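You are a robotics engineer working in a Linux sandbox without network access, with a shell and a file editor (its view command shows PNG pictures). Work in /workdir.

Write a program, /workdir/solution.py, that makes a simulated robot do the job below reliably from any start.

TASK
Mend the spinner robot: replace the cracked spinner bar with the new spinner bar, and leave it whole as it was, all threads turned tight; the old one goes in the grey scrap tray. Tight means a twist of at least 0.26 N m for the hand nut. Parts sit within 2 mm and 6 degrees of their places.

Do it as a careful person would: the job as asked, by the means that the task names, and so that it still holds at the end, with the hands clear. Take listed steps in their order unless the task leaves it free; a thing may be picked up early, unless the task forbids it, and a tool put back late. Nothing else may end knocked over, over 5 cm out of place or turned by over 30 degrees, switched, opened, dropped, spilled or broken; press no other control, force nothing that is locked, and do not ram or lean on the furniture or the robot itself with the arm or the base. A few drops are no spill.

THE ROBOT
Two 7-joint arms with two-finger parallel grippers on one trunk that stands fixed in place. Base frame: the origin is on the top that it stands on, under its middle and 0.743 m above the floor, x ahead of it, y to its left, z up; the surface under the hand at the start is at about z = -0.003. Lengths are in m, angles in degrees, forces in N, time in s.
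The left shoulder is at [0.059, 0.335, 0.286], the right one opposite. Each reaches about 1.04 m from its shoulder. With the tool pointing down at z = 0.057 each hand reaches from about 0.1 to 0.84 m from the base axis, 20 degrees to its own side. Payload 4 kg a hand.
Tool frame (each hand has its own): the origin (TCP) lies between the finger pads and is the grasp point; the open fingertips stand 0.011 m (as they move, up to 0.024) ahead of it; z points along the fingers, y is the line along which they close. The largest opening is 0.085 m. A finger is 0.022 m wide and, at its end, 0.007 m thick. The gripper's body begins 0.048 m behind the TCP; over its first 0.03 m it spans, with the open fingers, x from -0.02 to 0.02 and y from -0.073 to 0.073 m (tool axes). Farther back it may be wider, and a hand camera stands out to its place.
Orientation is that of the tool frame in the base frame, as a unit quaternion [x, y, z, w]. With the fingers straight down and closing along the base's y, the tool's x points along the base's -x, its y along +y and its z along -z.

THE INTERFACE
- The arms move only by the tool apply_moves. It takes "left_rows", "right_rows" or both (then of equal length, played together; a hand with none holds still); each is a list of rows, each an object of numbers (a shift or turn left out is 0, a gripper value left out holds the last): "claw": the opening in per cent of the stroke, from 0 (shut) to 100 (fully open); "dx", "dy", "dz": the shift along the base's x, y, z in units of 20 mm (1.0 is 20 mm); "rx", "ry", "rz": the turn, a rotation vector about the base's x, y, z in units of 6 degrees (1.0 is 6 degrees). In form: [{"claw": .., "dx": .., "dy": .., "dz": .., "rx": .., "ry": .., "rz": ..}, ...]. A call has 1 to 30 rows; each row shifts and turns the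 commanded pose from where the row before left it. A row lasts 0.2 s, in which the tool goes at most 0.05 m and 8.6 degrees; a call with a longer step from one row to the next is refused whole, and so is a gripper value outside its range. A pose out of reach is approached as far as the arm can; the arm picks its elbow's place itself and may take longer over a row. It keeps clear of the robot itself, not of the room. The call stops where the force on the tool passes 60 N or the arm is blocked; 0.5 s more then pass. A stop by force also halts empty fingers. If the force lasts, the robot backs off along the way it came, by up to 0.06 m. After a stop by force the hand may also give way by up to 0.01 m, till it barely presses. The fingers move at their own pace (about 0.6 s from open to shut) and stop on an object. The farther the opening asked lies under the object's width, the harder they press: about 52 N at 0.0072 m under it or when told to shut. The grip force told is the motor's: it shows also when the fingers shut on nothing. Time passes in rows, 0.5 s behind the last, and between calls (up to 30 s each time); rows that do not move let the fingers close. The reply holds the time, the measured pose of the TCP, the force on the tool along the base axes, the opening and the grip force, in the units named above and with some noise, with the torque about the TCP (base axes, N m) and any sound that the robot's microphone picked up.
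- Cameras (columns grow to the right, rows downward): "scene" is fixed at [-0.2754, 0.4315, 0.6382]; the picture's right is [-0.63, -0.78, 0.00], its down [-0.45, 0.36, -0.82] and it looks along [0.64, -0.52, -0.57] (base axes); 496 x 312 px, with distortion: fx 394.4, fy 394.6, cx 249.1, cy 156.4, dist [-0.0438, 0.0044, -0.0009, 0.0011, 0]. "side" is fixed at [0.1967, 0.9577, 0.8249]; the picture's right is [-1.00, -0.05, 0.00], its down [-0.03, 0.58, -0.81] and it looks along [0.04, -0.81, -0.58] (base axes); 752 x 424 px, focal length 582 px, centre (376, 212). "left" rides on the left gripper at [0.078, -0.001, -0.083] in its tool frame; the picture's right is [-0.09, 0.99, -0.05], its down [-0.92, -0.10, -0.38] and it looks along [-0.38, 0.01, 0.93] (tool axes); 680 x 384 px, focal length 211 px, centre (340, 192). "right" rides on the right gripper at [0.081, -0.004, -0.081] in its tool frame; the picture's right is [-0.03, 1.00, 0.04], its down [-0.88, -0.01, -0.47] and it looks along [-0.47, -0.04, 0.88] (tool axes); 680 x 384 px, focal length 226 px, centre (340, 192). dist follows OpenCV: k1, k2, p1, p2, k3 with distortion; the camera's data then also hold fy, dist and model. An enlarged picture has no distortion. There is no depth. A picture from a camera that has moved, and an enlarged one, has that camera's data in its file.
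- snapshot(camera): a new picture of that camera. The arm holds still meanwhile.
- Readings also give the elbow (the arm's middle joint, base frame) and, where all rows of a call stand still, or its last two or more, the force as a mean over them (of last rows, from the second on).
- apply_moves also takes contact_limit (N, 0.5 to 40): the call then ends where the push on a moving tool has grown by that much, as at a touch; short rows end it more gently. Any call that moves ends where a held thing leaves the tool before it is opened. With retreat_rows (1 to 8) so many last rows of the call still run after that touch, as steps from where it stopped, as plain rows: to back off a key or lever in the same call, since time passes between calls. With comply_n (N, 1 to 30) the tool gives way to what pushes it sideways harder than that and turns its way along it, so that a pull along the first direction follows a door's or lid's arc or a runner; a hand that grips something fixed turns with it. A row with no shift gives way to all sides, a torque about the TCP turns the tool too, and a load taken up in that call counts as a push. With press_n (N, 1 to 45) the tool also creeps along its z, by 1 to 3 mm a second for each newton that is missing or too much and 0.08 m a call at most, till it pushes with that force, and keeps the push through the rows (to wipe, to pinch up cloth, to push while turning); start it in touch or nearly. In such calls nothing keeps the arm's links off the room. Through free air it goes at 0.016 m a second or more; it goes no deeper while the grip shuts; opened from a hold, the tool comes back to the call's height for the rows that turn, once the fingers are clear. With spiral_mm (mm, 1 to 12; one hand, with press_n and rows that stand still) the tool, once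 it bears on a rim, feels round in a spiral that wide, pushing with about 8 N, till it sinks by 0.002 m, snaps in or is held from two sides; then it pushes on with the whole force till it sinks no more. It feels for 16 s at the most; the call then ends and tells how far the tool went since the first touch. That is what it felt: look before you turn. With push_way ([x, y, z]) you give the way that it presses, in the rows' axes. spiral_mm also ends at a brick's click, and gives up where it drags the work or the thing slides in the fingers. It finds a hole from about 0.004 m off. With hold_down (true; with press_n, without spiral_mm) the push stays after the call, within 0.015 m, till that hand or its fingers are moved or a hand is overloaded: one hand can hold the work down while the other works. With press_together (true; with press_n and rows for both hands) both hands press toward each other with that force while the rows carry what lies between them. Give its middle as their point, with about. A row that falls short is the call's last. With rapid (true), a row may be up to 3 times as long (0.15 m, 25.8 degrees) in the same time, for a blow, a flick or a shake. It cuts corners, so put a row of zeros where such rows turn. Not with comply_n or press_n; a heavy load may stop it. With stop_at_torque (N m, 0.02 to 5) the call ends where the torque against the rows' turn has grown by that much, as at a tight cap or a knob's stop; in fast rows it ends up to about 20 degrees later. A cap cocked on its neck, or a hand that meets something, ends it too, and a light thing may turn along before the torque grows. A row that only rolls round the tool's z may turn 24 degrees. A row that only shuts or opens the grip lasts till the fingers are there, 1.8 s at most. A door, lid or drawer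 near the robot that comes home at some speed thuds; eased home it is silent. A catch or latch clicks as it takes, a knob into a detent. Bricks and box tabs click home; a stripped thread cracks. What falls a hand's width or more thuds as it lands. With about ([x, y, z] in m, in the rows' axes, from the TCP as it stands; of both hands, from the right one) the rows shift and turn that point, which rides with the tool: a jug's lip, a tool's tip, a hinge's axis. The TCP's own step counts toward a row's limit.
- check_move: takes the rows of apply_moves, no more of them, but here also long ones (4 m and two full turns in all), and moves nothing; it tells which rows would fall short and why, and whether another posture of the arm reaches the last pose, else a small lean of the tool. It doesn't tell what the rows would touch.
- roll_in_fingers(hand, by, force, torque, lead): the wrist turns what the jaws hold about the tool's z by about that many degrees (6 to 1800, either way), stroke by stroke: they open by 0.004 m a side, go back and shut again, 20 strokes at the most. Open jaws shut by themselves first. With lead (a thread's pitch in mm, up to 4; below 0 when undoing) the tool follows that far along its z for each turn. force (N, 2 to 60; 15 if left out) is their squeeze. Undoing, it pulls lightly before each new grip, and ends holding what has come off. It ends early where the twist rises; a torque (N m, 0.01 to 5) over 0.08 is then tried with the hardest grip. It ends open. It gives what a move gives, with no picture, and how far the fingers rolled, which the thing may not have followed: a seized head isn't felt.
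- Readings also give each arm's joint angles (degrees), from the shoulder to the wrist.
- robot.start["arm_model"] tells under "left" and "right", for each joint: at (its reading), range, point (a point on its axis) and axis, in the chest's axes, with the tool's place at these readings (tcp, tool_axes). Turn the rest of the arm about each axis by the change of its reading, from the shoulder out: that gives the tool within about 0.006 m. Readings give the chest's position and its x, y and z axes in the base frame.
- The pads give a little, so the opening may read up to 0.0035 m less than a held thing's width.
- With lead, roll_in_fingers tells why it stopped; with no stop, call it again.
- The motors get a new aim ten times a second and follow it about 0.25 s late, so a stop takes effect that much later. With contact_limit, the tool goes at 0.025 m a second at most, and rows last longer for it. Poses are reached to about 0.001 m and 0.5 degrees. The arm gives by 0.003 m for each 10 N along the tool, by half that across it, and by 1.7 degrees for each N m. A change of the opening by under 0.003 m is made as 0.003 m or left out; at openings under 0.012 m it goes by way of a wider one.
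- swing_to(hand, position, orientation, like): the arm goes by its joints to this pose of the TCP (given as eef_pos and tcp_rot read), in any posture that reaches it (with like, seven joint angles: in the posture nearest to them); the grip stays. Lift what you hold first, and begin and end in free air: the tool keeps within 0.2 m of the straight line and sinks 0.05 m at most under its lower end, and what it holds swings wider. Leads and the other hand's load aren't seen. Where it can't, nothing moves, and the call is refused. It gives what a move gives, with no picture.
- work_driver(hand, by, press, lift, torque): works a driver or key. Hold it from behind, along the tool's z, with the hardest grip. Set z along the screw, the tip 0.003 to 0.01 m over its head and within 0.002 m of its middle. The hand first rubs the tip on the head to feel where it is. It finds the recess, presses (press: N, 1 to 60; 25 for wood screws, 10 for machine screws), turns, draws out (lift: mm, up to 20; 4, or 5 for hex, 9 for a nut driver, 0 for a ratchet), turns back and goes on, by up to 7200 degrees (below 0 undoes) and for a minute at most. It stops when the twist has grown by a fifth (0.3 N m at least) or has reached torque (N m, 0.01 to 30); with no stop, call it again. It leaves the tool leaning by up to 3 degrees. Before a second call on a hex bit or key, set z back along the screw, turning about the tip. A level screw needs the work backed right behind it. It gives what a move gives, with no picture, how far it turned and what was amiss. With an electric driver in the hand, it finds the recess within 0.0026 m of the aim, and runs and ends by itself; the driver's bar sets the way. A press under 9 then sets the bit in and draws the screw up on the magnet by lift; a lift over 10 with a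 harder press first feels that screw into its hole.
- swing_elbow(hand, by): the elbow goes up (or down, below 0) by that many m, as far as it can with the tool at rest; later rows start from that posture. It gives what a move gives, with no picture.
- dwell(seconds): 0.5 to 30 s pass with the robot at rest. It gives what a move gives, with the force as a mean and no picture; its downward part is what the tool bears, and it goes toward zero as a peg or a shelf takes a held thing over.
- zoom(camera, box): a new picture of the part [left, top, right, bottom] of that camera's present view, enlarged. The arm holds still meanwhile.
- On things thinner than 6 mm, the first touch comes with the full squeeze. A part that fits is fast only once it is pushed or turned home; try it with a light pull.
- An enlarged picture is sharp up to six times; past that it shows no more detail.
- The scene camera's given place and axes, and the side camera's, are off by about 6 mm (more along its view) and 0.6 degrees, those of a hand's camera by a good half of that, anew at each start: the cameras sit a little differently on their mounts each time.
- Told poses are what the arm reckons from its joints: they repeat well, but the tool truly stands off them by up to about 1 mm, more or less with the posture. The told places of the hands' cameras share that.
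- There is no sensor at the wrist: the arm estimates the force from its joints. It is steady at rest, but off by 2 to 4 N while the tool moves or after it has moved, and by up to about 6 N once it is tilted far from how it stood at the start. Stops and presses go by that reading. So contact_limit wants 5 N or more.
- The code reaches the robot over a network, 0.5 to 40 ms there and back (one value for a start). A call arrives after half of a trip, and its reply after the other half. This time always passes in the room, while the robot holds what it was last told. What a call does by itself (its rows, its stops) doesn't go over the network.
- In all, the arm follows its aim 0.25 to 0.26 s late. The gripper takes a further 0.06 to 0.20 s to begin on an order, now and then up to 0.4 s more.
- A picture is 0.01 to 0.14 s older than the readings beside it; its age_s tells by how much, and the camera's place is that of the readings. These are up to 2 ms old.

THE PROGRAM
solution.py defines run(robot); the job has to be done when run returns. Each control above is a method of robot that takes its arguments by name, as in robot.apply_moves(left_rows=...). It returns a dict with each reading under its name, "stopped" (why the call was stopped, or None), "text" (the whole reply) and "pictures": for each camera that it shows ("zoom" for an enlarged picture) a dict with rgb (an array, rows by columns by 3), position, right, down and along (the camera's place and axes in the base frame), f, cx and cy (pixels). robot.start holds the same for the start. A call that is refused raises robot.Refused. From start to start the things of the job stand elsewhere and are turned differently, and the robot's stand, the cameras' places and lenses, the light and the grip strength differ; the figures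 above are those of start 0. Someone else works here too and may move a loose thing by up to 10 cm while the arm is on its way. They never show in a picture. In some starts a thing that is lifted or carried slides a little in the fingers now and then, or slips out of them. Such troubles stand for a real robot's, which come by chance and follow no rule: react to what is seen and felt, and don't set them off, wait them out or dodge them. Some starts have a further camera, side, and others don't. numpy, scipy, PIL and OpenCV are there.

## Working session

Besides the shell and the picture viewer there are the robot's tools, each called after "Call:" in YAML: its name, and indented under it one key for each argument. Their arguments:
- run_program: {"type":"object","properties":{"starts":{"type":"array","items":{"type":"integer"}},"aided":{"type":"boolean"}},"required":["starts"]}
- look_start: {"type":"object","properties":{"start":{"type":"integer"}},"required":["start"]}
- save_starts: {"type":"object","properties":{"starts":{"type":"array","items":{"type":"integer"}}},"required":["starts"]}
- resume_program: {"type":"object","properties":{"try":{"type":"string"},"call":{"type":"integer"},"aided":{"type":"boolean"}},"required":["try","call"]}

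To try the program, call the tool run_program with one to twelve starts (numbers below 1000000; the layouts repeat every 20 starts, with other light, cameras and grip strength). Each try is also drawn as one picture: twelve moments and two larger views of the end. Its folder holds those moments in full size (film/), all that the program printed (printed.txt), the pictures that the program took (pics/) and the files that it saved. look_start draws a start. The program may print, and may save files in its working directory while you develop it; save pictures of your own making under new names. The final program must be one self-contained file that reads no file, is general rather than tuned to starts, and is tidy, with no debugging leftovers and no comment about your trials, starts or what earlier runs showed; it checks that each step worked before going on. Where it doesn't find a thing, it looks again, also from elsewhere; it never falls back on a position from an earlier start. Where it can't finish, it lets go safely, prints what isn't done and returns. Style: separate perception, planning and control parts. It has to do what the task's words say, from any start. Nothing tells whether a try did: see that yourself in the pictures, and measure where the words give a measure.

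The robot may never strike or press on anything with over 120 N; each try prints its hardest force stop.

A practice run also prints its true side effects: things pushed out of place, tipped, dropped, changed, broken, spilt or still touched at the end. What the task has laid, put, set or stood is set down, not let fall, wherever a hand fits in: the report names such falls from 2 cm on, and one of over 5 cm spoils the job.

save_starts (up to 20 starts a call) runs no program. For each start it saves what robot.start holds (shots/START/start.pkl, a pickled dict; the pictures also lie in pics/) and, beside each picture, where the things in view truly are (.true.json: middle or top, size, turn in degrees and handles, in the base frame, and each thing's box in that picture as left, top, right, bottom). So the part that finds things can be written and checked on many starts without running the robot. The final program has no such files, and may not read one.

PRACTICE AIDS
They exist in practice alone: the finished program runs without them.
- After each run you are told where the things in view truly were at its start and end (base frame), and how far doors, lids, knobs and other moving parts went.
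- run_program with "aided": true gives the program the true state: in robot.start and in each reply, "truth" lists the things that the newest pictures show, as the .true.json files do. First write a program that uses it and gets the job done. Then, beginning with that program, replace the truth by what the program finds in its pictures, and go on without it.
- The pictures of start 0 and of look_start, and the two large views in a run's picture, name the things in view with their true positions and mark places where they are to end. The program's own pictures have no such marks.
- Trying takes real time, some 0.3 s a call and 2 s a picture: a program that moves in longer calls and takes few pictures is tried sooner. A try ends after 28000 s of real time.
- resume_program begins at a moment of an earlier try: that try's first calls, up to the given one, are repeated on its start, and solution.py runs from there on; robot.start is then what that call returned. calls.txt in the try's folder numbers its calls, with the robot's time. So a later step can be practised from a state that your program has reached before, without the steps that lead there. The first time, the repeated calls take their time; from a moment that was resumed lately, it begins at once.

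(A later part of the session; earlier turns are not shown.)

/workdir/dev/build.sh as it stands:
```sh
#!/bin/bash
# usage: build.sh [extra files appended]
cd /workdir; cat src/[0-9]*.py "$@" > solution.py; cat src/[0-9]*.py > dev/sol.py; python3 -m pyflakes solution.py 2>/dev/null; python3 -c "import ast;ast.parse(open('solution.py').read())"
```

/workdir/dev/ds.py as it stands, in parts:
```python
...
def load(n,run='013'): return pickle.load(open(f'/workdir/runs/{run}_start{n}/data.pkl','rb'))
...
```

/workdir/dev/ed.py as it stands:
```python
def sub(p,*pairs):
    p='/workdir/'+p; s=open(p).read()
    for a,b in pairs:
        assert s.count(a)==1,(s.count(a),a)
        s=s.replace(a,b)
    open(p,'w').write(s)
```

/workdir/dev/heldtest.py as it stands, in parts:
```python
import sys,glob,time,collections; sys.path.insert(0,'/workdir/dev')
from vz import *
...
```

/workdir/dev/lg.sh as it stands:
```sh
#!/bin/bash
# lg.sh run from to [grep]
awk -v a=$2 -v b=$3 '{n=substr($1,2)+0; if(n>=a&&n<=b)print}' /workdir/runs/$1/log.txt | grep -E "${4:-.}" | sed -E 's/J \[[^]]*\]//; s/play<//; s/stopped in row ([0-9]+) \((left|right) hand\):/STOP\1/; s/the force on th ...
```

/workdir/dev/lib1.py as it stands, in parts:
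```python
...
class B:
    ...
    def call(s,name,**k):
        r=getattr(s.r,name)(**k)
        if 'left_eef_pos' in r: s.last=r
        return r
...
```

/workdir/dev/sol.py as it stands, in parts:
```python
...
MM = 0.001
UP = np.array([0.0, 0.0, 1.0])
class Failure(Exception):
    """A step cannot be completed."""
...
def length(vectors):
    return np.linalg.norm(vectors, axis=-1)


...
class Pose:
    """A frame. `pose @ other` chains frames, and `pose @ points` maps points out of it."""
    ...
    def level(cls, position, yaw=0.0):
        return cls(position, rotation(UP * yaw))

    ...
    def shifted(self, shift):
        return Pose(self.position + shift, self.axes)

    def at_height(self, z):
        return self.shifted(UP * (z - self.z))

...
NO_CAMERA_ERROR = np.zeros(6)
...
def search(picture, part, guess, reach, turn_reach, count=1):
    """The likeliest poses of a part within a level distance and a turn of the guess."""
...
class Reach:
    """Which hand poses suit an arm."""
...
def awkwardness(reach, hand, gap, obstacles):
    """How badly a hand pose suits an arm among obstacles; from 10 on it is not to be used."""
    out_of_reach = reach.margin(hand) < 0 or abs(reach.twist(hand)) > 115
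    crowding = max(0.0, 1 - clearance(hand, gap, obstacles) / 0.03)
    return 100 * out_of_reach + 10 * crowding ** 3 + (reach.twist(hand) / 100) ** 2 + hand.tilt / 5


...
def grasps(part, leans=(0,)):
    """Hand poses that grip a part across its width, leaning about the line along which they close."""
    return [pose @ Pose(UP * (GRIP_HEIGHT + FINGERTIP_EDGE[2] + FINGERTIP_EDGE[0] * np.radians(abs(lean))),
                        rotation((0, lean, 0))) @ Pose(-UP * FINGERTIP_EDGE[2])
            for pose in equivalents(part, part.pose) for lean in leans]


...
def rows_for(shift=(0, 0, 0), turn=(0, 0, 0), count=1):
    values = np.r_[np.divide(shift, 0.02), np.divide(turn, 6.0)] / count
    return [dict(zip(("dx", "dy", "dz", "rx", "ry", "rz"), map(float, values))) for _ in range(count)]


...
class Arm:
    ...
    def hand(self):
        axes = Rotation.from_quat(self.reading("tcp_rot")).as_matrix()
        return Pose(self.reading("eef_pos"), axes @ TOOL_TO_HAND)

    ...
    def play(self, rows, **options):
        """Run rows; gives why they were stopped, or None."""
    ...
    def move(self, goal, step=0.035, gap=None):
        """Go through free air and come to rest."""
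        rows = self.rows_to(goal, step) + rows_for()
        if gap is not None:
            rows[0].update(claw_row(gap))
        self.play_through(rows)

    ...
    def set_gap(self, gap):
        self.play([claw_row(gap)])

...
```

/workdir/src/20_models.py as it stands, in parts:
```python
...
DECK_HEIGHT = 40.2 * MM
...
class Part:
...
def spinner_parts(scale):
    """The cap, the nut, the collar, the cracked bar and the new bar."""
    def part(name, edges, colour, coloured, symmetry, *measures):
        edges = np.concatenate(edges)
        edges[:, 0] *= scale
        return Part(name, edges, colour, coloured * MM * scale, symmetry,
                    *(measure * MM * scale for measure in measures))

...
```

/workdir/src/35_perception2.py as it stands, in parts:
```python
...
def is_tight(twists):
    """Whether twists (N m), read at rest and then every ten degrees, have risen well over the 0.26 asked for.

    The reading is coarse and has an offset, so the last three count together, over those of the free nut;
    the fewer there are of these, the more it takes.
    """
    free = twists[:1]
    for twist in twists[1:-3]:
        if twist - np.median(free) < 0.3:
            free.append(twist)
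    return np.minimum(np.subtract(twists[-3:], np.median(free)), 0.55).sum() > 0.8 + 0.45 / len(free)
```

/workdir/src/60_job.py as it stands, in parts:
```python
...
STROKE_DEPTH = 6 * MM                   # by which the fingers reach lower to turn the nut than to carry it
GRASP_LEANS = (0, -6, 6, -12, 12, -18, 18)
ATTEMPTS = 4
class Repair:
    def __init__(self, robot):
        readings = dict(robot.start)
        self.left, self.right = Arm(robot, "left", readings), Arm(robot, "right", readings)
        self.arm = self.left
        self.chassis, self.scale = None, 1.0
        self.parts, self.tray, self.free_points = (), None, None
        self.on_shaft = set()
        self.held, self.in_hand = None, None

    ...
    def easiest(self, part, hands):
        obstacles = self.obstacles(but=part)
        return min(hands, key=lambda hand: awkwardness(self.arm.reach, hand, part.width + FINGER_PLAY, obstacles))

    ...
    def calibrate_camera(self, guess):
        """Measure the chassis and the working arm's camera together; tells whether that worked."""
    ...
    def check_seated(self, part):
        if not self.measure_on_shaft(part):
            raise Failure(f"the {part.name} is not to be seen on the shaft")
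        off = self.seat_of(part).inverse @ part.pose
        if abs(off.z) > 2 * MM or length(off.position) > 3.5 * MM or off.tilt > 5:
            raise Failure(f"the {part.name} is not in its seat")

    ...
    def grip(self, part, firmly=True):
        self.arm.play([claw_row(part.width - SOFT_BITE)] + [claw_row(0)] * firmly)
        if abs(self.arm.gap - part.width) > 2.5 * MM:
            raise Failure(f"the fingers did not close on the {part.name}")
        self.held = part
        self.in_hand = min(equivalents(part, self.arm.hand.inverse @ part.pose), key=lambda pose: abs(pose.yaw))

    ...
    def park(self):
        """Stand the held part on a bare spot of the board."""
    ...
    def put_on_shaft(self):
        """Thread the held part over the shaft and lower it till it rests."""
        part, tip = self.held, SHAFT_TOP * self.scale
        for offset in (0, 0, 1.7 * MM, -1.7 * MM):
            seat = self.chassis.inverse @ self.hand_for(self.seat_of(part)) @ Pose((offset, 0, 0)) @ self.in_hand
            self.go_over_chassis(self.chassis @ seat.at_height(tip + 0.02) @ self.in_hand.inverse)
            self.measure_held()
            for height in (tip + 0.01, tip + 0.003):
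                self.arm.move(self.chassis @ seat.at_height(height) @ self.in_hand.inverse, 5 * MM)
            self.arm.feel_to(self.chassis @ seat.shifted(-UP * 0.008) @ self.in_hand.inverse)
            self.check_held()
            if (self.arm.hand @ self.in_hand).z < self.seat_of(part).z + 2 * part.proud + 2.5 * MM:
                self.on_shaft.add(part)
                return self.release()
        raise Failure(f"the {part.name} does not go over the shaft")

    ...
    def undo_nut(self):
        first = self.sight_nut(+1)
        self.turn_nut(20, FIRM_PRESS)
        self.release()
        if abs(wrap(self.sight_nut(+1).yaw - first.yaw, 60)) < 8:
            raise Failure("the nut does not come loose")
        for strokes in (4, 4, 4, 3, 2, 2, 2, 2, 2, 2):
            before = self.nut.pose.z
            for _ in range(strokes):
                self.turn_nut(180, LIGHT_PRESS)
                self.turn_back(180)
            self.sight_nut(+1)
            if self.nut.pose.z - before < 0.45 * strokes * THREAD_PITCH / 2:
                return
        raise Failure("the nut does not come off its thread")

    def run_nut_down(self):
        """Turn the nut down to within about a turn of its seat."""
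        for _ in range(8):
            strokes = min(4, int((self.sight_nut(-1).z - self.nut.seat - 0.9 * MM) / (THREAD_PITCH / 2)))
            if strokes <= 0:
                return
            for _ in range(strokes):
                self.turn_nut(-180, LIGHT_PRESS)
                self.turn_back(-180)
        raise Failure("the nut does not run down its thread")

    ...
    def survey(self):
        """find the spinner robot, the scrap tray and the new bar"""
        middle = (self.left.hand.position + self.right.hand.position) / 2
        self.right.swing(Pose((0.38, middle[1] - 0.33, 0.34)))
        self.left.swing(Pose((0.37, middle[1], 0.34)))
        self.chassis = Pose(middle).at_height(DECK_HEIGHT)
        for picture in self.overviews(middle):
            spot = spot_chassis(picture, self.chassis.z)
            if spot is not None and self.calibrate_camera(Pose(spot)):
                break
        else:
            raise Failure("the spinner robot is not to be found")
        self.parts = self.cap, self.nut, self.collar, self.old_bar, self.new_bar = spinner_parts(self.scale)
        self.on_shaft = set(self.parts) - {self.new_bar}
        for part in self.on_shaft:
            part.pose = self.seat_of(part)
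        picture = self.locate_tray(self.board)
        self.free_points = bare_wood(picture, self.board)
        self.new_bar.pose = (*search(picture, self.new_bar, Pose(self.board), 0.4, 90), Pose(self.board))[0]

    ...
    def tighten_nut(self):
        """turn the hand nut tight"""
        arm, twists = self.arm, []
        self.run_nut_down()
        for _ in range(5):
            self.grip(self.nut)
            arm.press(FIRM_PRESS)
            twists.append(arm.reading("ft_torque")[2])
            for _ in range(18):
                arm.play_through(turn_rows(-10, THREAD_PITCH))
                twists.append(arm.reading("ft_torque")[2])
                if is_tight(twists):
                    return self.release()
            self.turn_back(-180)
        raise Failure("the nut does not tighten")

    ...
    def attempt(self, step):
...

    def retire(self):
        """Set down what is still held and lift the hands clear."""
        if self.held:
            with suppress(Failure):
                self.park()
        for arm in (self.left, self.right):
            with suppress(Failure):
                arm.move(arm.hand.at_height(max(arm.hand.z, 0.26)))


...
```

```bash
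cd /workdir && cat > /tmp/e.py <<'E'
import sys; sys.path.insert(0,'/workdir/dev')
from ed import sub
sub('src/35_perception2.py',('0.8 + 0.45 / len(free)','0.98 + 0.3 / len(free)'))
sub('src/60_job.py',
('GRASP_LEANS = (','SEAT_DOUBT = 3 * MM                     # how far off its seat a seated part may be measured\nGRASP_LEANS = ('),
('abs(off.z) > 2 * MM or length(off.position) > 3.5 * MM or','length(off.position) > SEAT_DOUBT or'),
('2 * part.proud + 2.5 * MM','2 * part.proud + SEAT_DOUBT'),
('- 0.9 * MM) / (THREAD','- 1.1 * MM) / (THREAD'),
('''        for _ in range(5):
            self.grip(self.nut)''','''        for _ in range(6):
            self.grip(self.nut)'''),
('''        self.chassis, self.scale = None, 1.0
''','''        self.chassis = Pose((self.left.hand.position + self.right.hand.position) / 2).at_height(DECK_HEIGHT)
        self.scale = 1.0
'''),
('''        middle = (self.left.hand.position + self.right.hand.position) / 2
''','''        middle = self.chassis.position
'''),
('''        self.chassis = Pose(middle).at_height(DECK_HEIGHT)
''',''),
('''    def retire(self):
        """Set down what is still held and lift the hands clear."""
        if self.held:
            with suppress(Failure):
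                self.park()
''','''    def empty_hand(self):
        """set down what is still held"""
        if self.held:
            self.park()

    def retire(self):
        self.attempt(self.empty_hand)
'''))
import pickle
keys={k:round(pickle.load(open(f'/workdir/shots/{k}/start.pkl','rb'))['left_eef_pos'][1],3) for k in (0,2,3,5,7,8)}; print(keys)
open('/workdir/dev/x3.py','w').write('_KEYS=%r\n'%keys+'''
_PLAN={0:[('off','cap',0),('over','new bar',0)],2:[('off','nut',0),('up','cap',0)],3:[('off','collar',0),('up','nut',0)],
       5:[('off','cracked bar',0),('up','collar',0)],7:[('off','cracked bar',0.05),('over','cap',0)],8:[]}
_run2=run
def run(robot):
    k=min(_KEYS,key=lambda k:abs(_KEYS[k]-robot.start['left_eef_pos'][1])); plan=_PLAN[k]
    def drop(job,when):
        for p in plan:
            if job.held and p[:2]==(when,job.held.name):
                plan.remove(p); a=job.arm; print('DROP',p)
                a.move(a.hand.at_height(job.safe_z) if when=='up' else a.hand.shifted(UP*p[2]))
                a.set_gap(a.gap+0.006); a.play(rows_for(count=3)); a.set_gap(0); raise Failure('dropped')
    d,f,m,c=Repair.draw_off_shaft,Repair.put_on_shaft,Repair.measure_held,Repair.choose_arm
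    def draw_off_shaft(s): d(s); drop(s,'off')
    def put_on_shaft(s): drop(s,'up'); s.putting=True; f(s); s.putting=False
    def measure_held(s):
        m(s)
        if getattr(s,'putting',0): drop(s,'over')
    def choose_arm(s,part):
        if k!=8: return c(s,part)
        l,s.left=s.left,s.right
        s.arm=s.right; s.left=l
        if s.arm.camera_error is NO_CAMERA_ERROR: s.calibrate_camera(s.chassis)
        return s.easiest(part,grasps(part,GRASP_LEANS))
    Repair.draw_off_shaft,Repair.put_on_shaft,Repair.measure_held,Repair.choose_arm=draw_off_shaft,put_on_shaft,measure_held,choose_arm
    _run2(robot)
''')
E
python3 /tmp/e.py; dev/build.sh dev/hook.py dev/x3.py
```

```text
{0: 0.185, 2: 0.222, 3: 0.071, 5: 0.214, 7: 0.349, 8: 0.197}
```

Call:
run_program:
  starts: [0,2,3,5,7,8]
  aided: true

```text
start 0: the program ran to its end; ended at 847 s after 608 calls; force stops 0; side effects: none; picture: runs/025_start0/film.png
truly, at the start (base frame, m): spinner robot middle [0.357, 0.003, 0.055], turned -48.0 degrees; new spinner bar middle [0.223, 0.175, 0.011], turned -124.0 degrees; clamp collar middle [0.361, 0.006, 0.073], turned -48.0 degrees; hand nut middle [0.361, 0.006, 0.086], turned -48.0 degrees; shaft cap middle [0.361, 0.006, 0.104], turned -48.0 degrees; cracked spinner bar middle [0.361, 0.006, 0.063], turned -48.0 degrees; grey scrap tray top [0.362, -0.211, 0.009], turned 73.0 degrees; scrap tray middle [0.362, -0.211, 0.018], turned 73.0 degrees; spinner robot leaflet middle [0.614, -0.001, 0.129], turned -88.0 degrees; spinner work board middle [0.345, -0.017, 0.001], turned -95.0 degrees; grease tin middle [0.637, -0.481, 0.014], turned -69.0 degrees
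truly, at the end (base frame, m): spinner robot middle [0.358, 0.002, 0.055], turned -50.0 degrees; new spinner bar middle [0.362, 0.006, 0.063], turned -50.0 degrees; clamp collar middle [0.362, 0.006, 0.073], turned -55.0 degrees; hand nut middle [0.362, 0.005, 0.086], turned -97.0 degrees; shaft cap middle [0.362, 0.005, 0.104], turned 159.0 degrees; cracked spinner bar middle [0.365, -0.208, 0.017], turned -107.0 degrees; grey scrap tray top [0.363, -0.212, 0.009], turned 73.0 degrees; spinner work board middle [0.346, -0.017, 0.001], turned -95.0 degrees; spinner robot leaflet middle [0.614, -0.001, 0.129], turned -88.0 degrees; scrap tray middle [0.363, -0.212, 0.018], turned 73.0 degrees; grease tin middle [0.637, -0.481, 0.014], turned -69.0 degrees
DROP ('off', 'cap', 0)
Trying to pull off the cap: dropped.
DROP ('over', 'new bar', 0)
Trying to fit the new bar: dropped.
Trying to push the cap home: the fingers did not close on the cap.
The spinner robot is mended.

start 2: the program ran to its end; ended at 410 s after 265 calls; force stops 0; side effects: none; picture: runs/025_start2/film.png
truly, at the start (base frame, m): spinner robot middle [0.35, 0.022, 0.052], turned -94.0 degrees; new spinner bar middle [0.248, 0.187, 0.011], turned -89.0 degrees; clamp collar middle [0.355, 0.021, 0.07], turned -94.0 degrees; hand nut middle [0.355, 0.021, 0.082], turned -94.0 degrees; shaft cap middle [0.355, 0.021, 0.1], turned -94.0 degrees; cracked spinner bar middle [0.355, 0.021, 0.06], turned -94.0 degrees; grey scrap tray top [0.323, -0.166, 0.008], turned 84.0 degrees; spinner robot leaflet middle [0.572, -0.026, 0.127], turned -91.0 degrees; scrap tray middle [0.323, -0.166, 0.017], turned 84.0 degrees; spinner work board middle [0.3, 0.028, -0.001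], turned -98.0 degrees
truly, at the end (base frame, m): spinner robot middle [0.346, 0.025, 0.052], turned -78.0 degrees; new spinner bar middle [0.249, 0.187, 0.011], turned -89.0 degrees; clamp collar middle [0.35, 0.026, 0.07], turned -80.0 degrees; hand nut middle [0.35, 0.026, 0.091], turned 128.0 degrees; shaft cap middle [0.378, 0.152, 0.012], turned 30.0 degrees; cracked spinner bar middle [0.35, 0.026, 0.06], turned -80.0 degrees; grey scrap tray top [0.323, -0.166, 0.008], turned 84.0 degrees; spinner work board middle [0.3, 0.028, -0.001], turned -98.0 degrees; spinner robot leaflet middle [0.572, -0.026, 0.127], turned -91.0 degrees; scrap tray middle [0.323, -0.166, 0.017], turned 84.0 degrees; grease tin middle [0.606, -0.45, 0.011], turned -50.0 degrees
DROP ('off', 'nut', 0)
Trying to undo the hand nut: dropped.
Trying to undo the hand nut: the nut does not come loose.
Trying to undo the hand nut: the nut does not come loose.
Trying to undo the hand nut: the nut does not come loose.
Not done: undo the hand nut; lift off the collar; put the cracked bar in the scrap tray; fit the new bar; put the collar back; put the hand nut back; turn the hand nut tight; see that the hand nut is down; push the cap home.

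start 3: the program ran to its end; ended at 786 s after 559 calls; force stops 0; side effects: none; picture: runs/025_start3/film.png
truly, at the start (base frame, m): spinner robot middle [0.308, -0.055, 0.058], turned -69.0 degrees; new spinner bar middle [0.291, 0.209, 0.016], turned -3.0 degrees; clamp collar middle [0.313, -0.053, 0.077], turned -69.0 degrees; hand nut middle [0.313, -0.053, 0.09], turned -69.0 degrees; shaft cap middle [0.313, -0.053, 0.109], turned -69.0 degrees; cracked spinner bar middle [0.313, -0.053, 0.067], turned -69.0 degrees; grey scrap tray top [0.368, -0.281, 0.012], turned -96.0 degrees; scrap tray middle [0.368, -0.281, 0.022], turned -96.0 degrees; spinner robot leaflet middle [0.585, -0.099, 0.132], turned -93.0 degrees; grease tin middle [0.57, -0.551, 0.018], turned -131.0 degrees; spinner work board middle [0.311, -0.062, 0.004], turned -92.0 degrees
truly, at the end (base frame, m): spinner robot middle [0.31, -0.058, 0.058], turned -70.0 degrees; new spinner bar middle [0.315, -0.057, 0.067], turned -70.0 degrees; clamp collar middle [0.315, -0.057, 0.077], turned -78.0 degrees; hand nut middle [0.315, -0.056, 0.09], turned 53.0 degrees; shaft cap middle [0.315, -0.056, 0.109], turned 14.0 degrees; cracked spinner bar middle [0.37, -0.28, 0.02], turned -96.0 degrees; grey scrap tray top [0.369, -0.282, 0.012], turned -96.0 degrees; spinner work board middle [0.312, -0.064, 0.004], turned -92.0 degrees; spinner robot leaflet middle [0.585, -0.099, 0.132], turned -93.0 degrees; scrap tray middle [0.369, -0.282, 0.022], turned -96.0 degrees; battery charger middle [0.496, -0.735, 0.017], turned -96.0 degrees; grease tin middle [0.57, -0.551, 0.018], turned -131.0 degrees
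DROP ('off', 'collar', 0)
Trying to lift off the collar: dropped.
DROP ('up', 'nut', 0)
Trying to put the hand nut back: dropped.
The spinner robot is mended.

start 5: the program ran to its end; ended at 779 s after 562 calls; force stops 0; side effects: none; picture: runs/025_start5/film.png
truly, at the start (base frame, m): spinner robot middle [0.264, 0.0, 0.054], turned -78.0 degrees; new spinner bar middle [0.183, 0.199, 0.012], turned 58.0 degrees; clamp collar middle [0.269, 0.001, 0.072], turned -78.0 degrees; hand nut middle [0.269, 0.001, 0.085], turned -78.0 degrees; shaft cap middle [0.269, 0.001, 0.103], turned -78.0 degrees; cracked spinner bar middle [0.269, 0.001, 0.062], turned -78.0 degrees; grey scrap tray top [0.353, -0.214, 0.008], turned 101.0 degrees; scrap tray middle [0.353, -0.214, 0.017], turned 101.0 degrees; spinner robot leaflet middle [0.578, 0.006, 0.128], turned -91.0 degrees; grease tin middle [0.648, -0.453, 0.014], turned -30.0 degrees; spinner work board middle [0.303, -0.009, 0.0], turned -88.0 degrees; insulating tape roll middle [0.604, 0.478, 0.005], turned -117.0 degrees
truly, at the end (base frame, m): spinner robot middle [0.26, 0.001, 0.054], turned -79.0 degrees; new spinner bar middle [0.265, 0.001, 0.062], turned 101.0 degrees; clamp collar middle [0.265, 0.002, 0.072], turned -90.0 degrees; hand nut middle [0.265, 0.002, 0.085], turned -68.0 degrees; shaft cap middle [0.265, 0.002, 0.103], turned 10.0 degrees; cracked spinner bar middle [0.353, -0.212, 0.016], turned -79.0 degrees; grey scrap tray top [0.352, -0.214, 0.008], turned 101.0 degrees; spinner work board middle [0.302, -0.009, 0.0], turned -87.0 degrees; scrap tray middle [0.352, -0.214, 0.017], turned 101.0 degrees; spinner robot leaflet middle [0.578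, 0.006, 0.128], turned -91.0 degrees; grease tin middle [0.648, -0.453, 0.014], turned -30.0 degrees; battery charger middle [0.627, -0.597, 0.013], turned -109.0 degrees
DROP ('off', 'cracked bar', 0)
Trying to put the cracked bar in the scrap tray: dropped.
DROP ('up', 'collar', 0)
Trying to put the collar back: dropped.
The spinner robot is mended.

start 7: the program ran to its end; ended at 820 s after 596 calls; force stops 0; side effects: none; picture: runs/025_start7/film.png
truly, at the start (base frame, m): spinner robot middle [0.355, 0.142, 0.057], turned -92.0 degrees; new spinner bar middle [0.364, 0.377, 0.015], turned 178.0 degrees; clamp collar middle [0.36, 0.141, 0.075], turned -92.0 degrees; hand nut middle [0.36, 0.141, 0.088], turned -92.0 degrees; shaft cap middle [0.36, 0.141, 0.106], turned -92.0 degrees; cracked spinner bar middle [0.36, 0.141, 0.065], turned -92.0 degrees; grey scrap tray top [0.352, -0.11, 0.012], turned 83.0 degrees; spinner robot leaflet middle [0.6, 0.025, 0.131], turned -89.0 degrees; scrap tray middle [0.352, -0.11, 0.021], turned 83.0 degrees; spinner work board middle [0.32, 0.114, 0.003], turned -97.0 degrees; insulating tape roll middle [0.673, 0.486, 0.008], turned -43.0 degrees
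truly, at the end (base frame, m): spinner robot middle [0.358, 0.142, 0.057], turned -94.0 degrees; new spinner bar middle [0.363, 0.142, 0.065], turned 86.0 degrees; clamp collar middle [0.362, 0.142, 0.075], turned -156.0 degrees; hand nut middle [0.362, 0.142, 0.088], turned -150.0 degrees; shaft cap middle [0.362, 0.142, 0.106], turned 28.0 degrees; cracked spinner bar middle [0.354, -0.109, 0.019], turned -97.0 degrees; grey scrap tray top [0.354, -0.111, 0.012], turned 83.0 degrees; spinner work board middle [0.322, 0.113, 0.003], turned -97.0 degrees; spinner robot leaflet middle [0.6, 0.025, 0.131], turned -89.0 degrees; scrap tray middle [0.354, -0.111, 0.021], turned 83.0 degrees; masking tape roll middle [0.599, 0.628, 0.01], turned -132.0 degrees; insulating tape roll middle [0.673, 0.486, 0.008], turned -43.0 degrees
DROP ('off', 'cracked bar', 0.05)
Trying to put the cracked bar in the scrap tray: dropped.
Trying to put the collar back: the fingers did not close on the collar.
DROP ('over', 'cap', 0)
Trying to push the cap home: dropped.
The spinner robot is mended.

start 8: the program ran to its end; ended at 765 s after 535 calls; force stops 0; side effects: none; picture: runs/025_start8/film.png
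truly, at the start (base frame, m): spinner robot middle [0.368, 0.029, 0.055], turned -89.0 degrees; new spinner bar middle [0.355, 0.206, 0.013], turned -126.0 degrees; clamp collar middle [0.373, 0.029, 0.073], turned -89.0 degrees; hand nut middle [0.373, 0.029, 0.086], turned -89.0 degrees; shaft cap middle [0.373, 0.029, 0.105], turned -89.0 degrees; cracked spinner bar middle [0.373, 0.029, 0.064], turned -89.0 degrees; grey scrap tray top [0.383, -0.176, 0.009], turned 79.0 degrees; spinner robot leaflet middle [0.61, -0.086, 0.129], turned -92.0 degrees; scrap tray middle [0.383, -0.176, 0.018], turned 79.0 degrees; spinner work board middle [0.346, 0.015, 0.001], turned -88.0 degrees; grease tin middle [0.653, -0.485, 0.014], turned -92.0 degrees; insulating tape roll middle [0.651, 0.43, 0.028], turned -118.0 degrees
truly, at the end (base frame, m): spinner robot middle [0.371, 0.032, 0.055], turned -90.0 degrees; new spinner bar middle [0.376, 0.032, 0.064], turned -90.0 degrees; clamp collar middle [0.376, 0.032, 0.073], turned -121.0 degrees; hand nut middle [0.376, 0.033, 0.086], turned -8.0 degrees; shaft cap middle [0.376, 0.033, 0.105], turned 29.0 degrees; cracked spinner bar middle [0.386, -0.171, 0.017], turned -102.0 degrees; grey scrap tray top [0.385, -0.175, 0.009], turned 79.0 degrees; spinner work board middle [0.347, 0.018, 0.001], turned -88.0 degrees; spinner robot leaflet middle [0.61, -0.086, 0.129], turned -92.0 degrees; scrap tray middle [0.385, -0.175, 0.018], turned 79.0 degrees; insulating tape roll middle [0.651, 0.43, 0.028], turned -118.0 degrees; masking tape roll middle [0.622, 0.535, 0.008], turned -51.0 degrees
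The spinner robot is mended.
```

```bash
cd /workdir; W=150 dev/lg.sh 025_start2 165 265 'turn_nut|\] nut |chassis|EXC rem' | grep -v "go_over" | head -24; python3 - <<'E'
import re,glob
out=[]
for f in sorted(glob.glob('/workdir/runs/02[2-5]_*/log.txt')):
    y=[float(re.search(r' y(\S+) l',l)[1]) for l in open(f) if '] nut [' in l][:2]; out.append(round((y[1]-y[0]+30)%60-30))
print(sorted(out))
E
```

```text
[165 t294] l play_through<turn_nut<undo_nut [355.7 22.5 104.4] y-14.5 l[ 0.1 -0. ] F [2.4, -1.1, 7.5] Tz -0.12 gap 0.0307 
[167 t299] chassis True [354.5 23.3 43.5] y-94.6 l[0. 0.]
[168 t300] l grip<turn_nut<undo_nut [353.8 23.5 104. ] y165.6 l[-0.1 -0.5] F [0.7, 0.0, 0.0] Tz -0.21 gap 0.0312 
[169 t304] l play_through<turn_nut<undo_nut [355.3 22.7 104.1] y-14.5 l[ 0.1 -0. ] F [2.3, -0.4, 6.6] Tz -0.18 gap 0.0312 
[171 t309] chassis True [354.4 23.5 43.5] y-94.6 l[0. 0.]
[173 t310] chassis True [354.1 23.4 43.5] y-94.6 l[0. 0.]
[177 t314] nut [-0.1 0. 41. ] y139.0 l[-0. 0.]
[181 t320] chassis True [354.4 23.2 43.5] y-94.6 l[0. 0.]
[187 t326] chassis True [354.4 22.9 43.5] y-94.5 l[0. 0.]
[189 t328] chassis True [354.5 23.2 43.5] y-94.6 l[0. 0.]
[194 t332] EXC remove_nut Failure('dropped')
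[199 t337] chassis True [354.3 23.3 43.5] y-94.6 l[0. 0.]
[208 t345] chassis True [354.3 23.3 43.5] y-94.6 l[0. 0.]
[212 t349] nut [ 0.1 -0. 41.3] y24.0 l[-0. -0.]
[213 t351] l grip<turn_nut<undo_nut [354.7 23.3 104.7] y169.3 l[ 0.1 -0.1] F [-1.9, 0.2, 3.1] Tz -0.11 gap 0.0307 
[214 t353] l play_through<turn_nut<undo_nut [356.3 22.4 101.7] y-172.7 l[ 0.2 -0.7] F [-0.7, 6.2, 32.6] Tz -1.19 gap 0.0341 
[218 t357] chassis True [353.4 24.5 43.5] y-90.2 l[0. 0.]
[222 t361] nut [ 0. 0. 41.4] y-93.9 l[-0. 0.]
[222 t361] EXC remove_nut Failure('the nut does not come loose')
[227 t366] chassis True [353.4 24.5 43.5] y-90.1 l[0. 0.]
[231 t370] nut [ 0. -0. 41.5] y-93.7 l[-0. 0.]
[232 t371] l grip<turn_nut<undo_nut [353.6 24.2 104.6] y176.1 l[0. 0.] F [-1.4, -1.5, -0.1] Tz -0.1 gap 0.0307 
[233 t374] l play_through<turn_nut<undo_nut [355.1 23.7 101.2] y-166.1 l[-0.2 -0.6] F [-1.4, 4.3, 28.4] Tz -1.2 gap 0.0343 
[237 t378] chassis True [352.5 25.9 43.5] y-85.4 l[0. 0.]
[20, 20, 20, 20, 20, 20, 20, 20, 20, 20, 20, 20, 20, 20, 20, 20, 20, 20, 20, 20, 20, 20, 20, 20, 20, 20, 20, 20, 20, 20, 20, 20, 20, 20, 20, 20]
```

```bash
cd /workdir && cat > /tmp/e.py <<'E'
import sys; sys.path.insert(0,'/workdir/dev')
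from ed import sub
sub('src/60_job.py',
('''            raise Failure("the nut does not come loose")
''','''            if first.z > self.nut.seat + self.nut.proud / 2:
                return      # it only lies on the end of the thread
            raise Failure("the nut does not come loose")
'''))
E
python3 /tmp/e.py; dev/build.sh dev/hook.py dev/x3.py; cat > /tmp/t.py <<'E'
import sys; sys.path.insert(0,'/workdir/dev')
from vz import *
sh=[]
for k in range(20):
    s=pickle.load(open(f'/workdir/shots/{k}/start.pkl','rb')); chest=Pose(s["chest position"],np.transpose(s["chest axes"]))
    sh.append([chest@s['arm_model'][n]['point'][1] for n in ('left','right')])
sh=np.array(sh); print(sh.min(0),sh.max(0))
R=[Reach(p) for p in sh[0]]; bar=spinner_parts(1)[4]; far=np.array([[9.,9,9]])
for x in np.arange(0.14,0.45,0.04):
    row=[]
    for y in np.arange(-0.3,0.5,0.05):
        bad=0
        for yaw in range(0,180,20):
            bar.pose=Pose.level((x,y,0.003),yaw); bad+=min(awkwardness(r,g,0.047,far) for r in R for g in grasps(bar,GRASP_LEANS))>=100
        row.append(bad)
    print('%.2f'%x,*row)
E
python3 /tmp/t.py
```

```text
[[ 0.06  0.33  0.29]
 [ 0.06 -0.34  0.29]] [[ 0.06  0.34  0.29]
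 [ 0.06 -0.33  0.29]]
0.14 0 0 0 0 0 0 0 0 0 0 0 0 0 0 2 5
0.18 0 0 0 0 0 0 0 0 0 0 0 0 0 0 2 6
0.22 0 0 0 0 0 0 0 0 0 0 0 0 0 0 2 4
0.26 0 0 0 0 0 0 0 0 0 0 0 0 0 0 1 3
0.30 0 0 0 0 0 0 0 0 0 0 0 0 0 0 0 0
0.34 0 0 0 0 0 0 0 0 0 0 0 0 0 0 0 0
0.38 0 0 0 0 0 0 0 0 0 0 0 0 0 0 0 0
0.42 0 0 0 0 0 0 0 0 0 0 0 0 0 0 0 0
```

Call:
run_program:
  starts: [2]
  aided: true

```text
start 2: the program ran to its end; ended at 833 s after 583 calls; force stops 0; side effects: none; picture: runs/026_start2/film.png
truly, at the start (base frame, m): spinner robot middle [0.35, 0.022, 0.052], turned -94.0 degrees; new spinner bar middle [0.248, 0.187, 0.011], turned -89.0 degrees; clamp collar middle [0.355, 0.021, 0.07], turned -94.0 degrees; hand nut middle [0.355, 0.021, 0.082], turned -94.0 degrees; shaft cap middle [0.355, 0.021, 0.1], turned -94.0 degrees; cracked spinner bar middle [0.355, 0.021, 0.06], turned -94.0 degrees; grey scrap tray top [0.323, -0.166, 0.008], turned 84.0 degrees; spinner robot leaflet middle [0.572, -0.026, 0.127], turned -91.0 degrees; scrap tray middle [0.323, -0.166, 0.017], turned 84.0 degrees; spinner work board middle [0.3, 0.028, -0.001], turned -98.0 degrees
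truly, at the end (base frame, m): spinner robot middle [0.348, 0.022, 0.052], turned -92.0 degrees; new spinner bar middle [0.353, 0.022, 0.06], turned -92.0 degrees; clamp collar middle [0.352, 0.022, 0.07], turned -92.0 degrees; hand nut middle [0.353, 0.022, 0.082], turned 1.0 degrees; shaft cap middle [0.353, 0.022, 0.1], turned 20.0 degrees; cracked spinner bar middle [0.323, -0.16, 0.015], turned -96.0 degrees; grey scrap tray top [0.324, -0.167, 0.008], turned 84.0 degrees; spinner work board middle [0.301, 0.027, -0.001], turned -98.0 degrees; spinner robot leaflet middle [0.572, -0.026, 0.127], turned -91.0 degrees; scrap tray middle [0.324, -0.167, 0.017], turned 84.0 degrees; grease tin middle [0.606, -0.45, 0.011], turned -50.0 degrees; battery charger middle [0.54, -0.63, 0.013], turned -112.0 degrees
DROP ('off', 'nut', 0)
Trying to undo the hand nut: dropped.
DROP ('up', 'cap', 0)
Trying to push the cap home: dropped.
The spinner robot is mended.
```

```bash
cd /workdir; W=140 dev/lg.sh 026_start2 194 250 'turn_nut|\] nut |EXC|done|held' | head; sed -i 's/^sh=np.array(sh); print.*/sh=np.array(sh); GRASP_LEANS=range(-30,31,6)/; s/np.arange(-0.3,0.5,0.05)/np.arange(0.3,0.56,0.05)/' /tmp/t.py && python3 /tmp/t.py
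```

```text
[198 t323] nut [ 0. -0. 41.3] y24.1 l[-0. 0.]
[199 t325] l grip<turn_nut<undo_nut [354.1 23. 103.7] y170.0 l[-0.2 0.1] F [1.5, -0.3, 0.7] Tz -0.07 gap 0.0307 
[200 t328] l play_through<turn_nut<undo_nut [355.1 21.7 100.7] y-172.5 l[-0.1 -0.7] F [-2.6, 5.3, 30.5] Tz -1.23 gap 0.0341 
[208 t336] nut [ 0. 0. 41.4] y-94.3 l[-0. 0.]
[221 t350] fit fit_in_fingers<measure_held<measure_held<draw_off_shaft nut [354. 23.2 119.9] y-62.5 l[-0.4 -0.1] sup 0.81
[221 t350] fit fit_in_fingers<measure_held<measure_held<draw_off_shaft nut [354.1 22.9 120.2] y-62.4 l[-0.7 -0.3] sup 0.78
[221 t350] fit fit_in_fingers<measure_held<measure_held<draw_off_shaft nut [353.9 23.4 119.7] y-62.4 l[-0.2 0. ] sup 0.82
[221 t350] fit fit_in_fingers<measure_held<measure_held<draw_off_shaft nut [353.7 23.9 119.1] y-62.4 l[0.1 0.1] sup 0.82
[221 t350] fit fit_in_fingers<measure_held<measure_held<draw_off_shaft nut [352.5 26.7 116.1] y-62.7 l[2.1 1. ] sup 0.73
[221 t350] fit fit_in_fingers<measure_held<measure_held<draw_off_shaft nut [351.8 28.1 114.6] y-62.7 l[3.3 1.6] sup 0.69
0.14 0 0 2 3 2 1
0.18 0 0 1 2 1 0
0.22 0 0 0 1 1 0
0.26 0 0 0 0 0 0
0.30 0 0 0 0 0 0
0.34 0 0 0 0 0 0
0.38 0 0 0 0 0 0
0.42 0 0 0 0 0 0
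```

```bash
cd /workdir && sed -i 's/^GRASP_LEANS = .*/GRASP_LEANS = range(-30, 31, 6)/' src/60_job.py && cat > dev/x4.py <<'E'
_LEANS={0.185:18,0.222:-18,0.071:30,0.214:-30}
_run2=run
def run(robot):
    lean=_LEANS[min(_LEANS,key=lambda k:abs(k-robot.start['left_eef_pos'][1]))]; print('lean',lean)
    globals()['GRASP_LEANS']=(lean,)
    def skip(s): "skipped"
    Repair.fit_nut=Repair.tighten_nut=Repair.check_nut=Repair.fit_cap=skip
    _run2(robot)
E
dev/build.sh dev/hook.py dev/x4.py
```

```text
(no output)
```

Call:
run_program:
  starts: [0,2,3,5]
  aided: true

```text
start 0: the program ran to its end; ended at 467 s after 311 calls; force stops 0; side effects: none; picture: runs/027_start0/film.png
truly, at the start (base frame, m): spinner robot middle [0.357, 0.003, 0.055], turned -48.0 degrees; new spinner bar middle [0.223, 0.175, 0.011], turned -124.0 degrees; clamp collar middle [0.361, 0.006, 0.073], turned -48.0 degrees; hand nut middle [0.361, 0.006, 0.086], turned -48.0 degrees; shaft cap middle [0.361, 0.006, 0.104], turned -48.0 degrees; cracked spinner bar middle [0.361, 0.006, 0.063], turned -48.0 degrees; grey scrap tray top [0.362, -0.211, 0.009], turned 73.0 degrees; scrap tray middle [0.362, -0.211, 0.018], turned 73.0 degrees; spinner robot leaflet middle [0.614, -0.001, 0.129], turned -88.0 degrees; spinner work board middle [0.345, -0.017, 0.001], turned -95.0 degrees; grease tin middle [0.637, -0.481, 0.014], turned -69.0 degrees
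truly, at the end (base frame, m): spinner robot middle [0.359, 0.002, 0.055], turned -48.0 degrees; new spinner bar middle [0.362, 0.006, 0.063], turned -49.0 degrees; clamp collar middle [0.363, 0.006, 0.073], turned -50.0 degrees; hand nut middle [0.275, -0.092, 0.013], turned 120.0 degrees; shaft cap middle [0.444, 0.088, 0.014], turned 150.0 degrees; cracked spinner bar middle [0.366, -0.208, 0.017], turned -107.0 degrees; grey scrap tray top [0.363, -0.211, 0.009], turned 73.0 degrees; spinner work board middle [0.345, -0.017, 0.001], turned -95.0 degrees; spinner robot leaflet middle [0.614, -0.001, 0.129], turned -88.0 degrees; scrap tray middle [0.363, -0.211, 0.018], turned 73.0 degrees; insulating tape roll middle [0.637, 0.462, 0.006], turned -97.0 degrees
lean 18
The spinner robot is mended.

start 2: the program ran to its end; ended at 484 s after 314 calls; force stops 0; side effects: none; picture: runs/027_start2/film.png
truly, at the start (base frame, m): spinner robot middle [0.35, 0.022, 0.052], turned -94.0 degrees; new spinner bar middle [0.248, 0.187, 0.011], turned -89.0 degrees; clamp collar middle [0.355, 0.021, 0.07], turned -94.0 degrees; hand nut middle [0.355, 0.021, 0.082], turned -94.0 degrees; shaft cap middle [0.355, 0.021, 0.1], turned -94.0 degrees; cracked spinner bar middle [0.355, 0.021, 0.06], turned -94.0 degrees; grey scrap tray top [0.323, -0.166, 0.008], turned 84.0 degrees; spinner robot leaflet middle [0.572, -0.026, 0.127], turned -91.0 degrees; scrap tray middle [0.323, -0.166, 0.017], turned 84.0 degrees; spinner work board middle [0.3, 0.028, -0.001], turned -98.0 degrees
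truly, at the end (base frame, m): spinner robot middle [0.35, 0.024, 0.052], turned -95.0 degrees; new spinner bar middle [0.355, 0.024, 0.06], turned -95.0 degrees; clamp collar middle [0.355, 0.023, 0.07], turned -93.0 degrees; hand nut middle [0.219, 0.019, 0.011], turned 0.0 degrees; shaft cap middle [0.378, 0.151, 0.012], turned 30.0 degrees; cracked spinner bar middle [0.324, -0.159, 0.015], turned -97.0 degrees; grey scrap tray top [0.323, -0.166, 0.008], turned 84.0 degrees; spinner work board middle [0.3, 0.028, -0.001], turned -98.0 degrees; spinner robot leaflet middle [0.572, -0.026, 0.127], turned -91.0 degrees; scrap tray middle [0.323, -0.166, 0.017], turned 84.0 degrees; grease tin middle [0.606, -0.45, 0.011], turned -50.0 degrees; battery charger middle [0.54, -0.63, 0.013], turned -112.0 degrees
lean -18
The spinner robot is mended.

start 3: the program ran to its end; ended at 568 s after 405 calls; force stops 0; side effects: none; picture: runs/027_start3/film.png
truly, at the start (base frame, m): spinner robot middle [0.308, -0.055, 0.058], turned -69.0 degrees; new spinner bar middle [0.291, 0.209, 0.016], turned -3.0 degrees; clamp collar middle [0.313, -0.053, 0.077], turned -69.0 degrees; hand nut middle [0.313, -0.053, 0.09], turned -69.0 degrees; shaft cap middle [0.313, -0.053, 0.109], turned -69.0 degrees; cracked spinner bar middle [0.313, -0.053, 0.067], turned -69.0 degrees; grey scrap tray top [0.368, -0.281, 0.012], turned -96.0 degrees; scrap tray middle [0.368, -0.281, 0.022], turned -96.0 degrees; spinner robot leaflet middle [0.585, -0.099, 0.132], turned -93.0 degrees; grease tin middle [0.57, -0.551, 0.018], turned -131.0 degrees; spinner work board middle [0.311, -0.062, 0.004], turned -92.0 degrees
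truly, at the end (base frame, m): spinner robot middle [0.309, -0.056, 0.058], turned -69.0 degrees; new spinner bar middle [0.314, -0.053, 0.067], turned -69.0 degrees; clamp collar middle [0.314, -0.054, 0.077], turned 168.0 degrees; hand nut middle [0.251, 0.065, 0.016], turned -180.0 degrees; shaft cap middle [0.407, 0.016, 0.017], turned -61.0 degrees; cracked spinner bar middle [0.37, -0.28, 0.02], turned -96.0 degrees; grey scrap tray top [0.368, -0.281, 0.012], turned -96.0 degrees; spinner work board middle [0.311, -0.063, 0.004], turned -92.0 degrees; scrap tray middle [0.368, -0.281, 0.022], turned -96.0 degrees; spinner robot leaflet middle [0.585, -0.099, 0.132], turned -93.0 degrees; grease tin middle [0.57, -0.551, 0.018], turned -131.0 degrees
lean 30
Trying to fit the new bar: the new bar does not go over the shaft.
Trying to put the collar back: the fingers did not close on the collar.
Trying to put the collar back: the fingers did not close on the collar.
The spinner robot is mended.

start 5: the program ran to its end; ended at 481 s after 313 calls; force stops 0; side effects: none; picture: runs/027_start5/film.png
truly, at the start (base frame, m): spinner robot middle [0.264, 0.0, 0.054], turned -78.0 degrees; new spinner bar middle [0.183, 0.199, 0.012], turned 58.0 degrees; clamp collar middle [0.269, 0.001, 0.072], turned -78.0 degrees; hand nut middle [0.269, 0.001, 0.085], turned -78.0 degrees; shaft cap middle [0.269, 0.001, 0.103], turned -78.0 degrees; cracked spinner bar middle [0.269, 0.001, 0.062], turned -78.0 degrees; grey scrap tray top [0.353, -0.214, 0.008], turned 101.0 degrees; scrap tray middle [0.353, -0.214, 0.017], turned 101.0 degrees; spinner robot leaflet middle [0.578, 0.006, 0.128], turned -91.0 degrees; grease tin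 middle [0.648, -0.453, 0.014], turned -30.0 degrees; spinner work board middle [0.303, -0.009, 0.0], turned -88.0 degrees; insulating tape roll middle [0.604, 0.478, 0.005], turned -117.0 degrees
truly, at the end (base frame, m): spinner robot middle [0.262, 0.005, 0.054], turned -79.0 degrees; new spinner bar middle [0.267, 0.006, 0.062], turned 101.0 degrees; clamp collar middle [0.267, 0.005, 0.072], turned -46.0 degrees; hand nut middle [0.387, -0.025, 0.012], turned -120.0 degrees; shaft cap middle [0.375, 0.047, 0.013], turned 119.0 degrees; cracked spinner bar middle [0.353, -0.209, 0.016], turned -79.0 degrees; grey scrap tray top [0.351, -0.211, 0.008], turned 101.0 degrees; spinner work board middle [0.301, -0.006, 0.0], turned -87.0 degrees; scrap tray middle [0.351, -0.211, 0.017], turned 101.0 degrees; spinner robot leaflet middle [0.578, 0.006, 0.128], turned -91.0 degrees
lean -30
The spinner robot is mended.
```

```bash
cd /workdir && W=135 dev/lg.sh 027_start3 240 405 '\] held|\] put|grip<|EXC fit|feel_to<put' | sed -E 's/ y-?[0-9.]+ l\[[^]]*\] F/ F/; s/<put_on_shaft<fit_[a-z_]*//' | awk '/feel_to/{last=$0;next}{if(last){print last;last=""};print}' | head -30
```

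```text
[254 t398] l grip<fetch<fit_new_bar [304.1 208. 35. ] F [0.3, 1.7, 1.6] Tz 0.08 gap 0.0316 
[260 t405] held new bar [ 3.4 -0.2 -29.5] y-0.3 l[ 0. -30.4] -> [ 1.9 0. -31.1] y-0.0 l[ -0.1 -30.2]
[265 t415] l feel_to [319.4 -66.6 92.8] F [1.1, -0.5, -2.7] Tz -0.14 gap 0.0316 STOP3 touc
[268 t416] held new bar [ 1.9 0. -31.1] y-0.0 l[ -0.1 -30.2] -> [ 1.6 -0.1 -31.3] y0.0 l[ -0.2 -30.2]
[272 t422] l feel_to [319.3 -67.8 135.8] F [-0.3, -0.8, -2.2] Tz -0.19 gap 0.0316 STOP3 to
[275 t422] held new bar [ 1.6 -0.1 -31.3] y0.0 l[ -0.2 -30.2] -> [ 1.9 0.1 -31.4] y-0.1 l[ -0.4 -30.1]
[279 t428] l feel_to [319.6 -68.9 135.6] F [-0.7, 1.9, -2.1] Tz -0.09 gap 0.0316 STOP4 tou
[282 t429] held new bar [ 1.9 0.1 -31.4] y-0.1 l[ -0.4 -30.1] -> [ 2.1 -0. -31.2] y-0.1 l[ -0.4 -30.1]
[286 t438] l feel_to [318.6 -66.5 90.1] F [-0.3, 0.7, -2.2] Tz 0.06 gap 0.0313 STOP4 touch
[286 t438] EXC fit_new_bar Failure('the new bar does not go over the shaft')
[291 t442] held new bar [ 2.1 -0. -31.2] y-0.1 l[ -0.4 -30.1] -> [ 3.4 -0. -34.3] y0.0 l[ -0.6 -29.9]
[295 t448] l feel_to [319.7 -67.9 139. ] F [2.4, -0.3, -0.6] Tz 0.05 gap 0.0313 STOP4 touc
[298 t449] held new bar [ 3.4 -0. -34.3] y0.0 l[ -0.6 -29.9] -> [ 3.3 -0.2 -34. ] y0.1 l[ -0.6 -29.2]
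[302 t454] l feel_to [318.8 -67.7 138.6] F [0.1, -0.2, -2.4] Tz -0.15 gap 0.0313 STOP4 tou
[305 t455] held new bar [ 3.3 -0.2 -34. ] y0.1 l[ -0.6 -29.2] -> [ 2.3 -0. -33.7] y0.2 l[ -0.5 -25.3]
[310 t462] l feel_to [318.9 -67.3 139. ] F [-1.4, 0.3, -3.7] Tz -0.07 gap 0.0313 STOP4 touch
[313 t462] held new bar [ 2.3 -0. -33.7] y0.2 l[ -0.5 -25.3] -> [ 2.2 -0.2 -34. ] y0.1 l[ -0.6 -23.7]
[317 t472] l feel_to [317.7 -63.2 90.3] F [2.1, 0.4, -3.6] Tz 0.06 gap 0.0313 STOP4 touch
[319 t474] put new bar [-2. 0.5 -0.5] y-0.3 l[ 0.1 -0.3]
[356 t512] r grip<fetch<fit_collar [334.7 96.3 173.2] F [-0.4, -1.5, -0.5] Tz 0.04 gap 0.0 
[356 t512] EXC fit_collar Failure('the fingers did not close on the collar')
[369 t523] r grip<fetch<fit_collar [334.3 100.3 174. ] F [-0.1, -0.2, -1.4] Tz 0.04 gap 0.0 
[369 t523] EXC fit_collar Failure('the fingers did not close on the collar')
[382 t540] l grip<fetch<fit_collar [345.6 94.5 35.1] F [-1.0, -1.2, -0.6] Tz -0.02 gap 0.0292 
[389 t549] held collar [ 3.4 -0.3 -29. ] y-0.2 l[ -0.2 -29.7] -> [ 3.3 0.2 -30.3] y-0.3 l[ -0.6 -29.7]
[393 t557] l feel_to [312.2 -66.8 98.8] F [0.1, 0.0, -0.4] Tz -0.19 gap 0.0292 STOP4 touch
[395 t560] put collar [ 0.2 -0. -0.3] y-30.2 l[-0. -0.2]
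```

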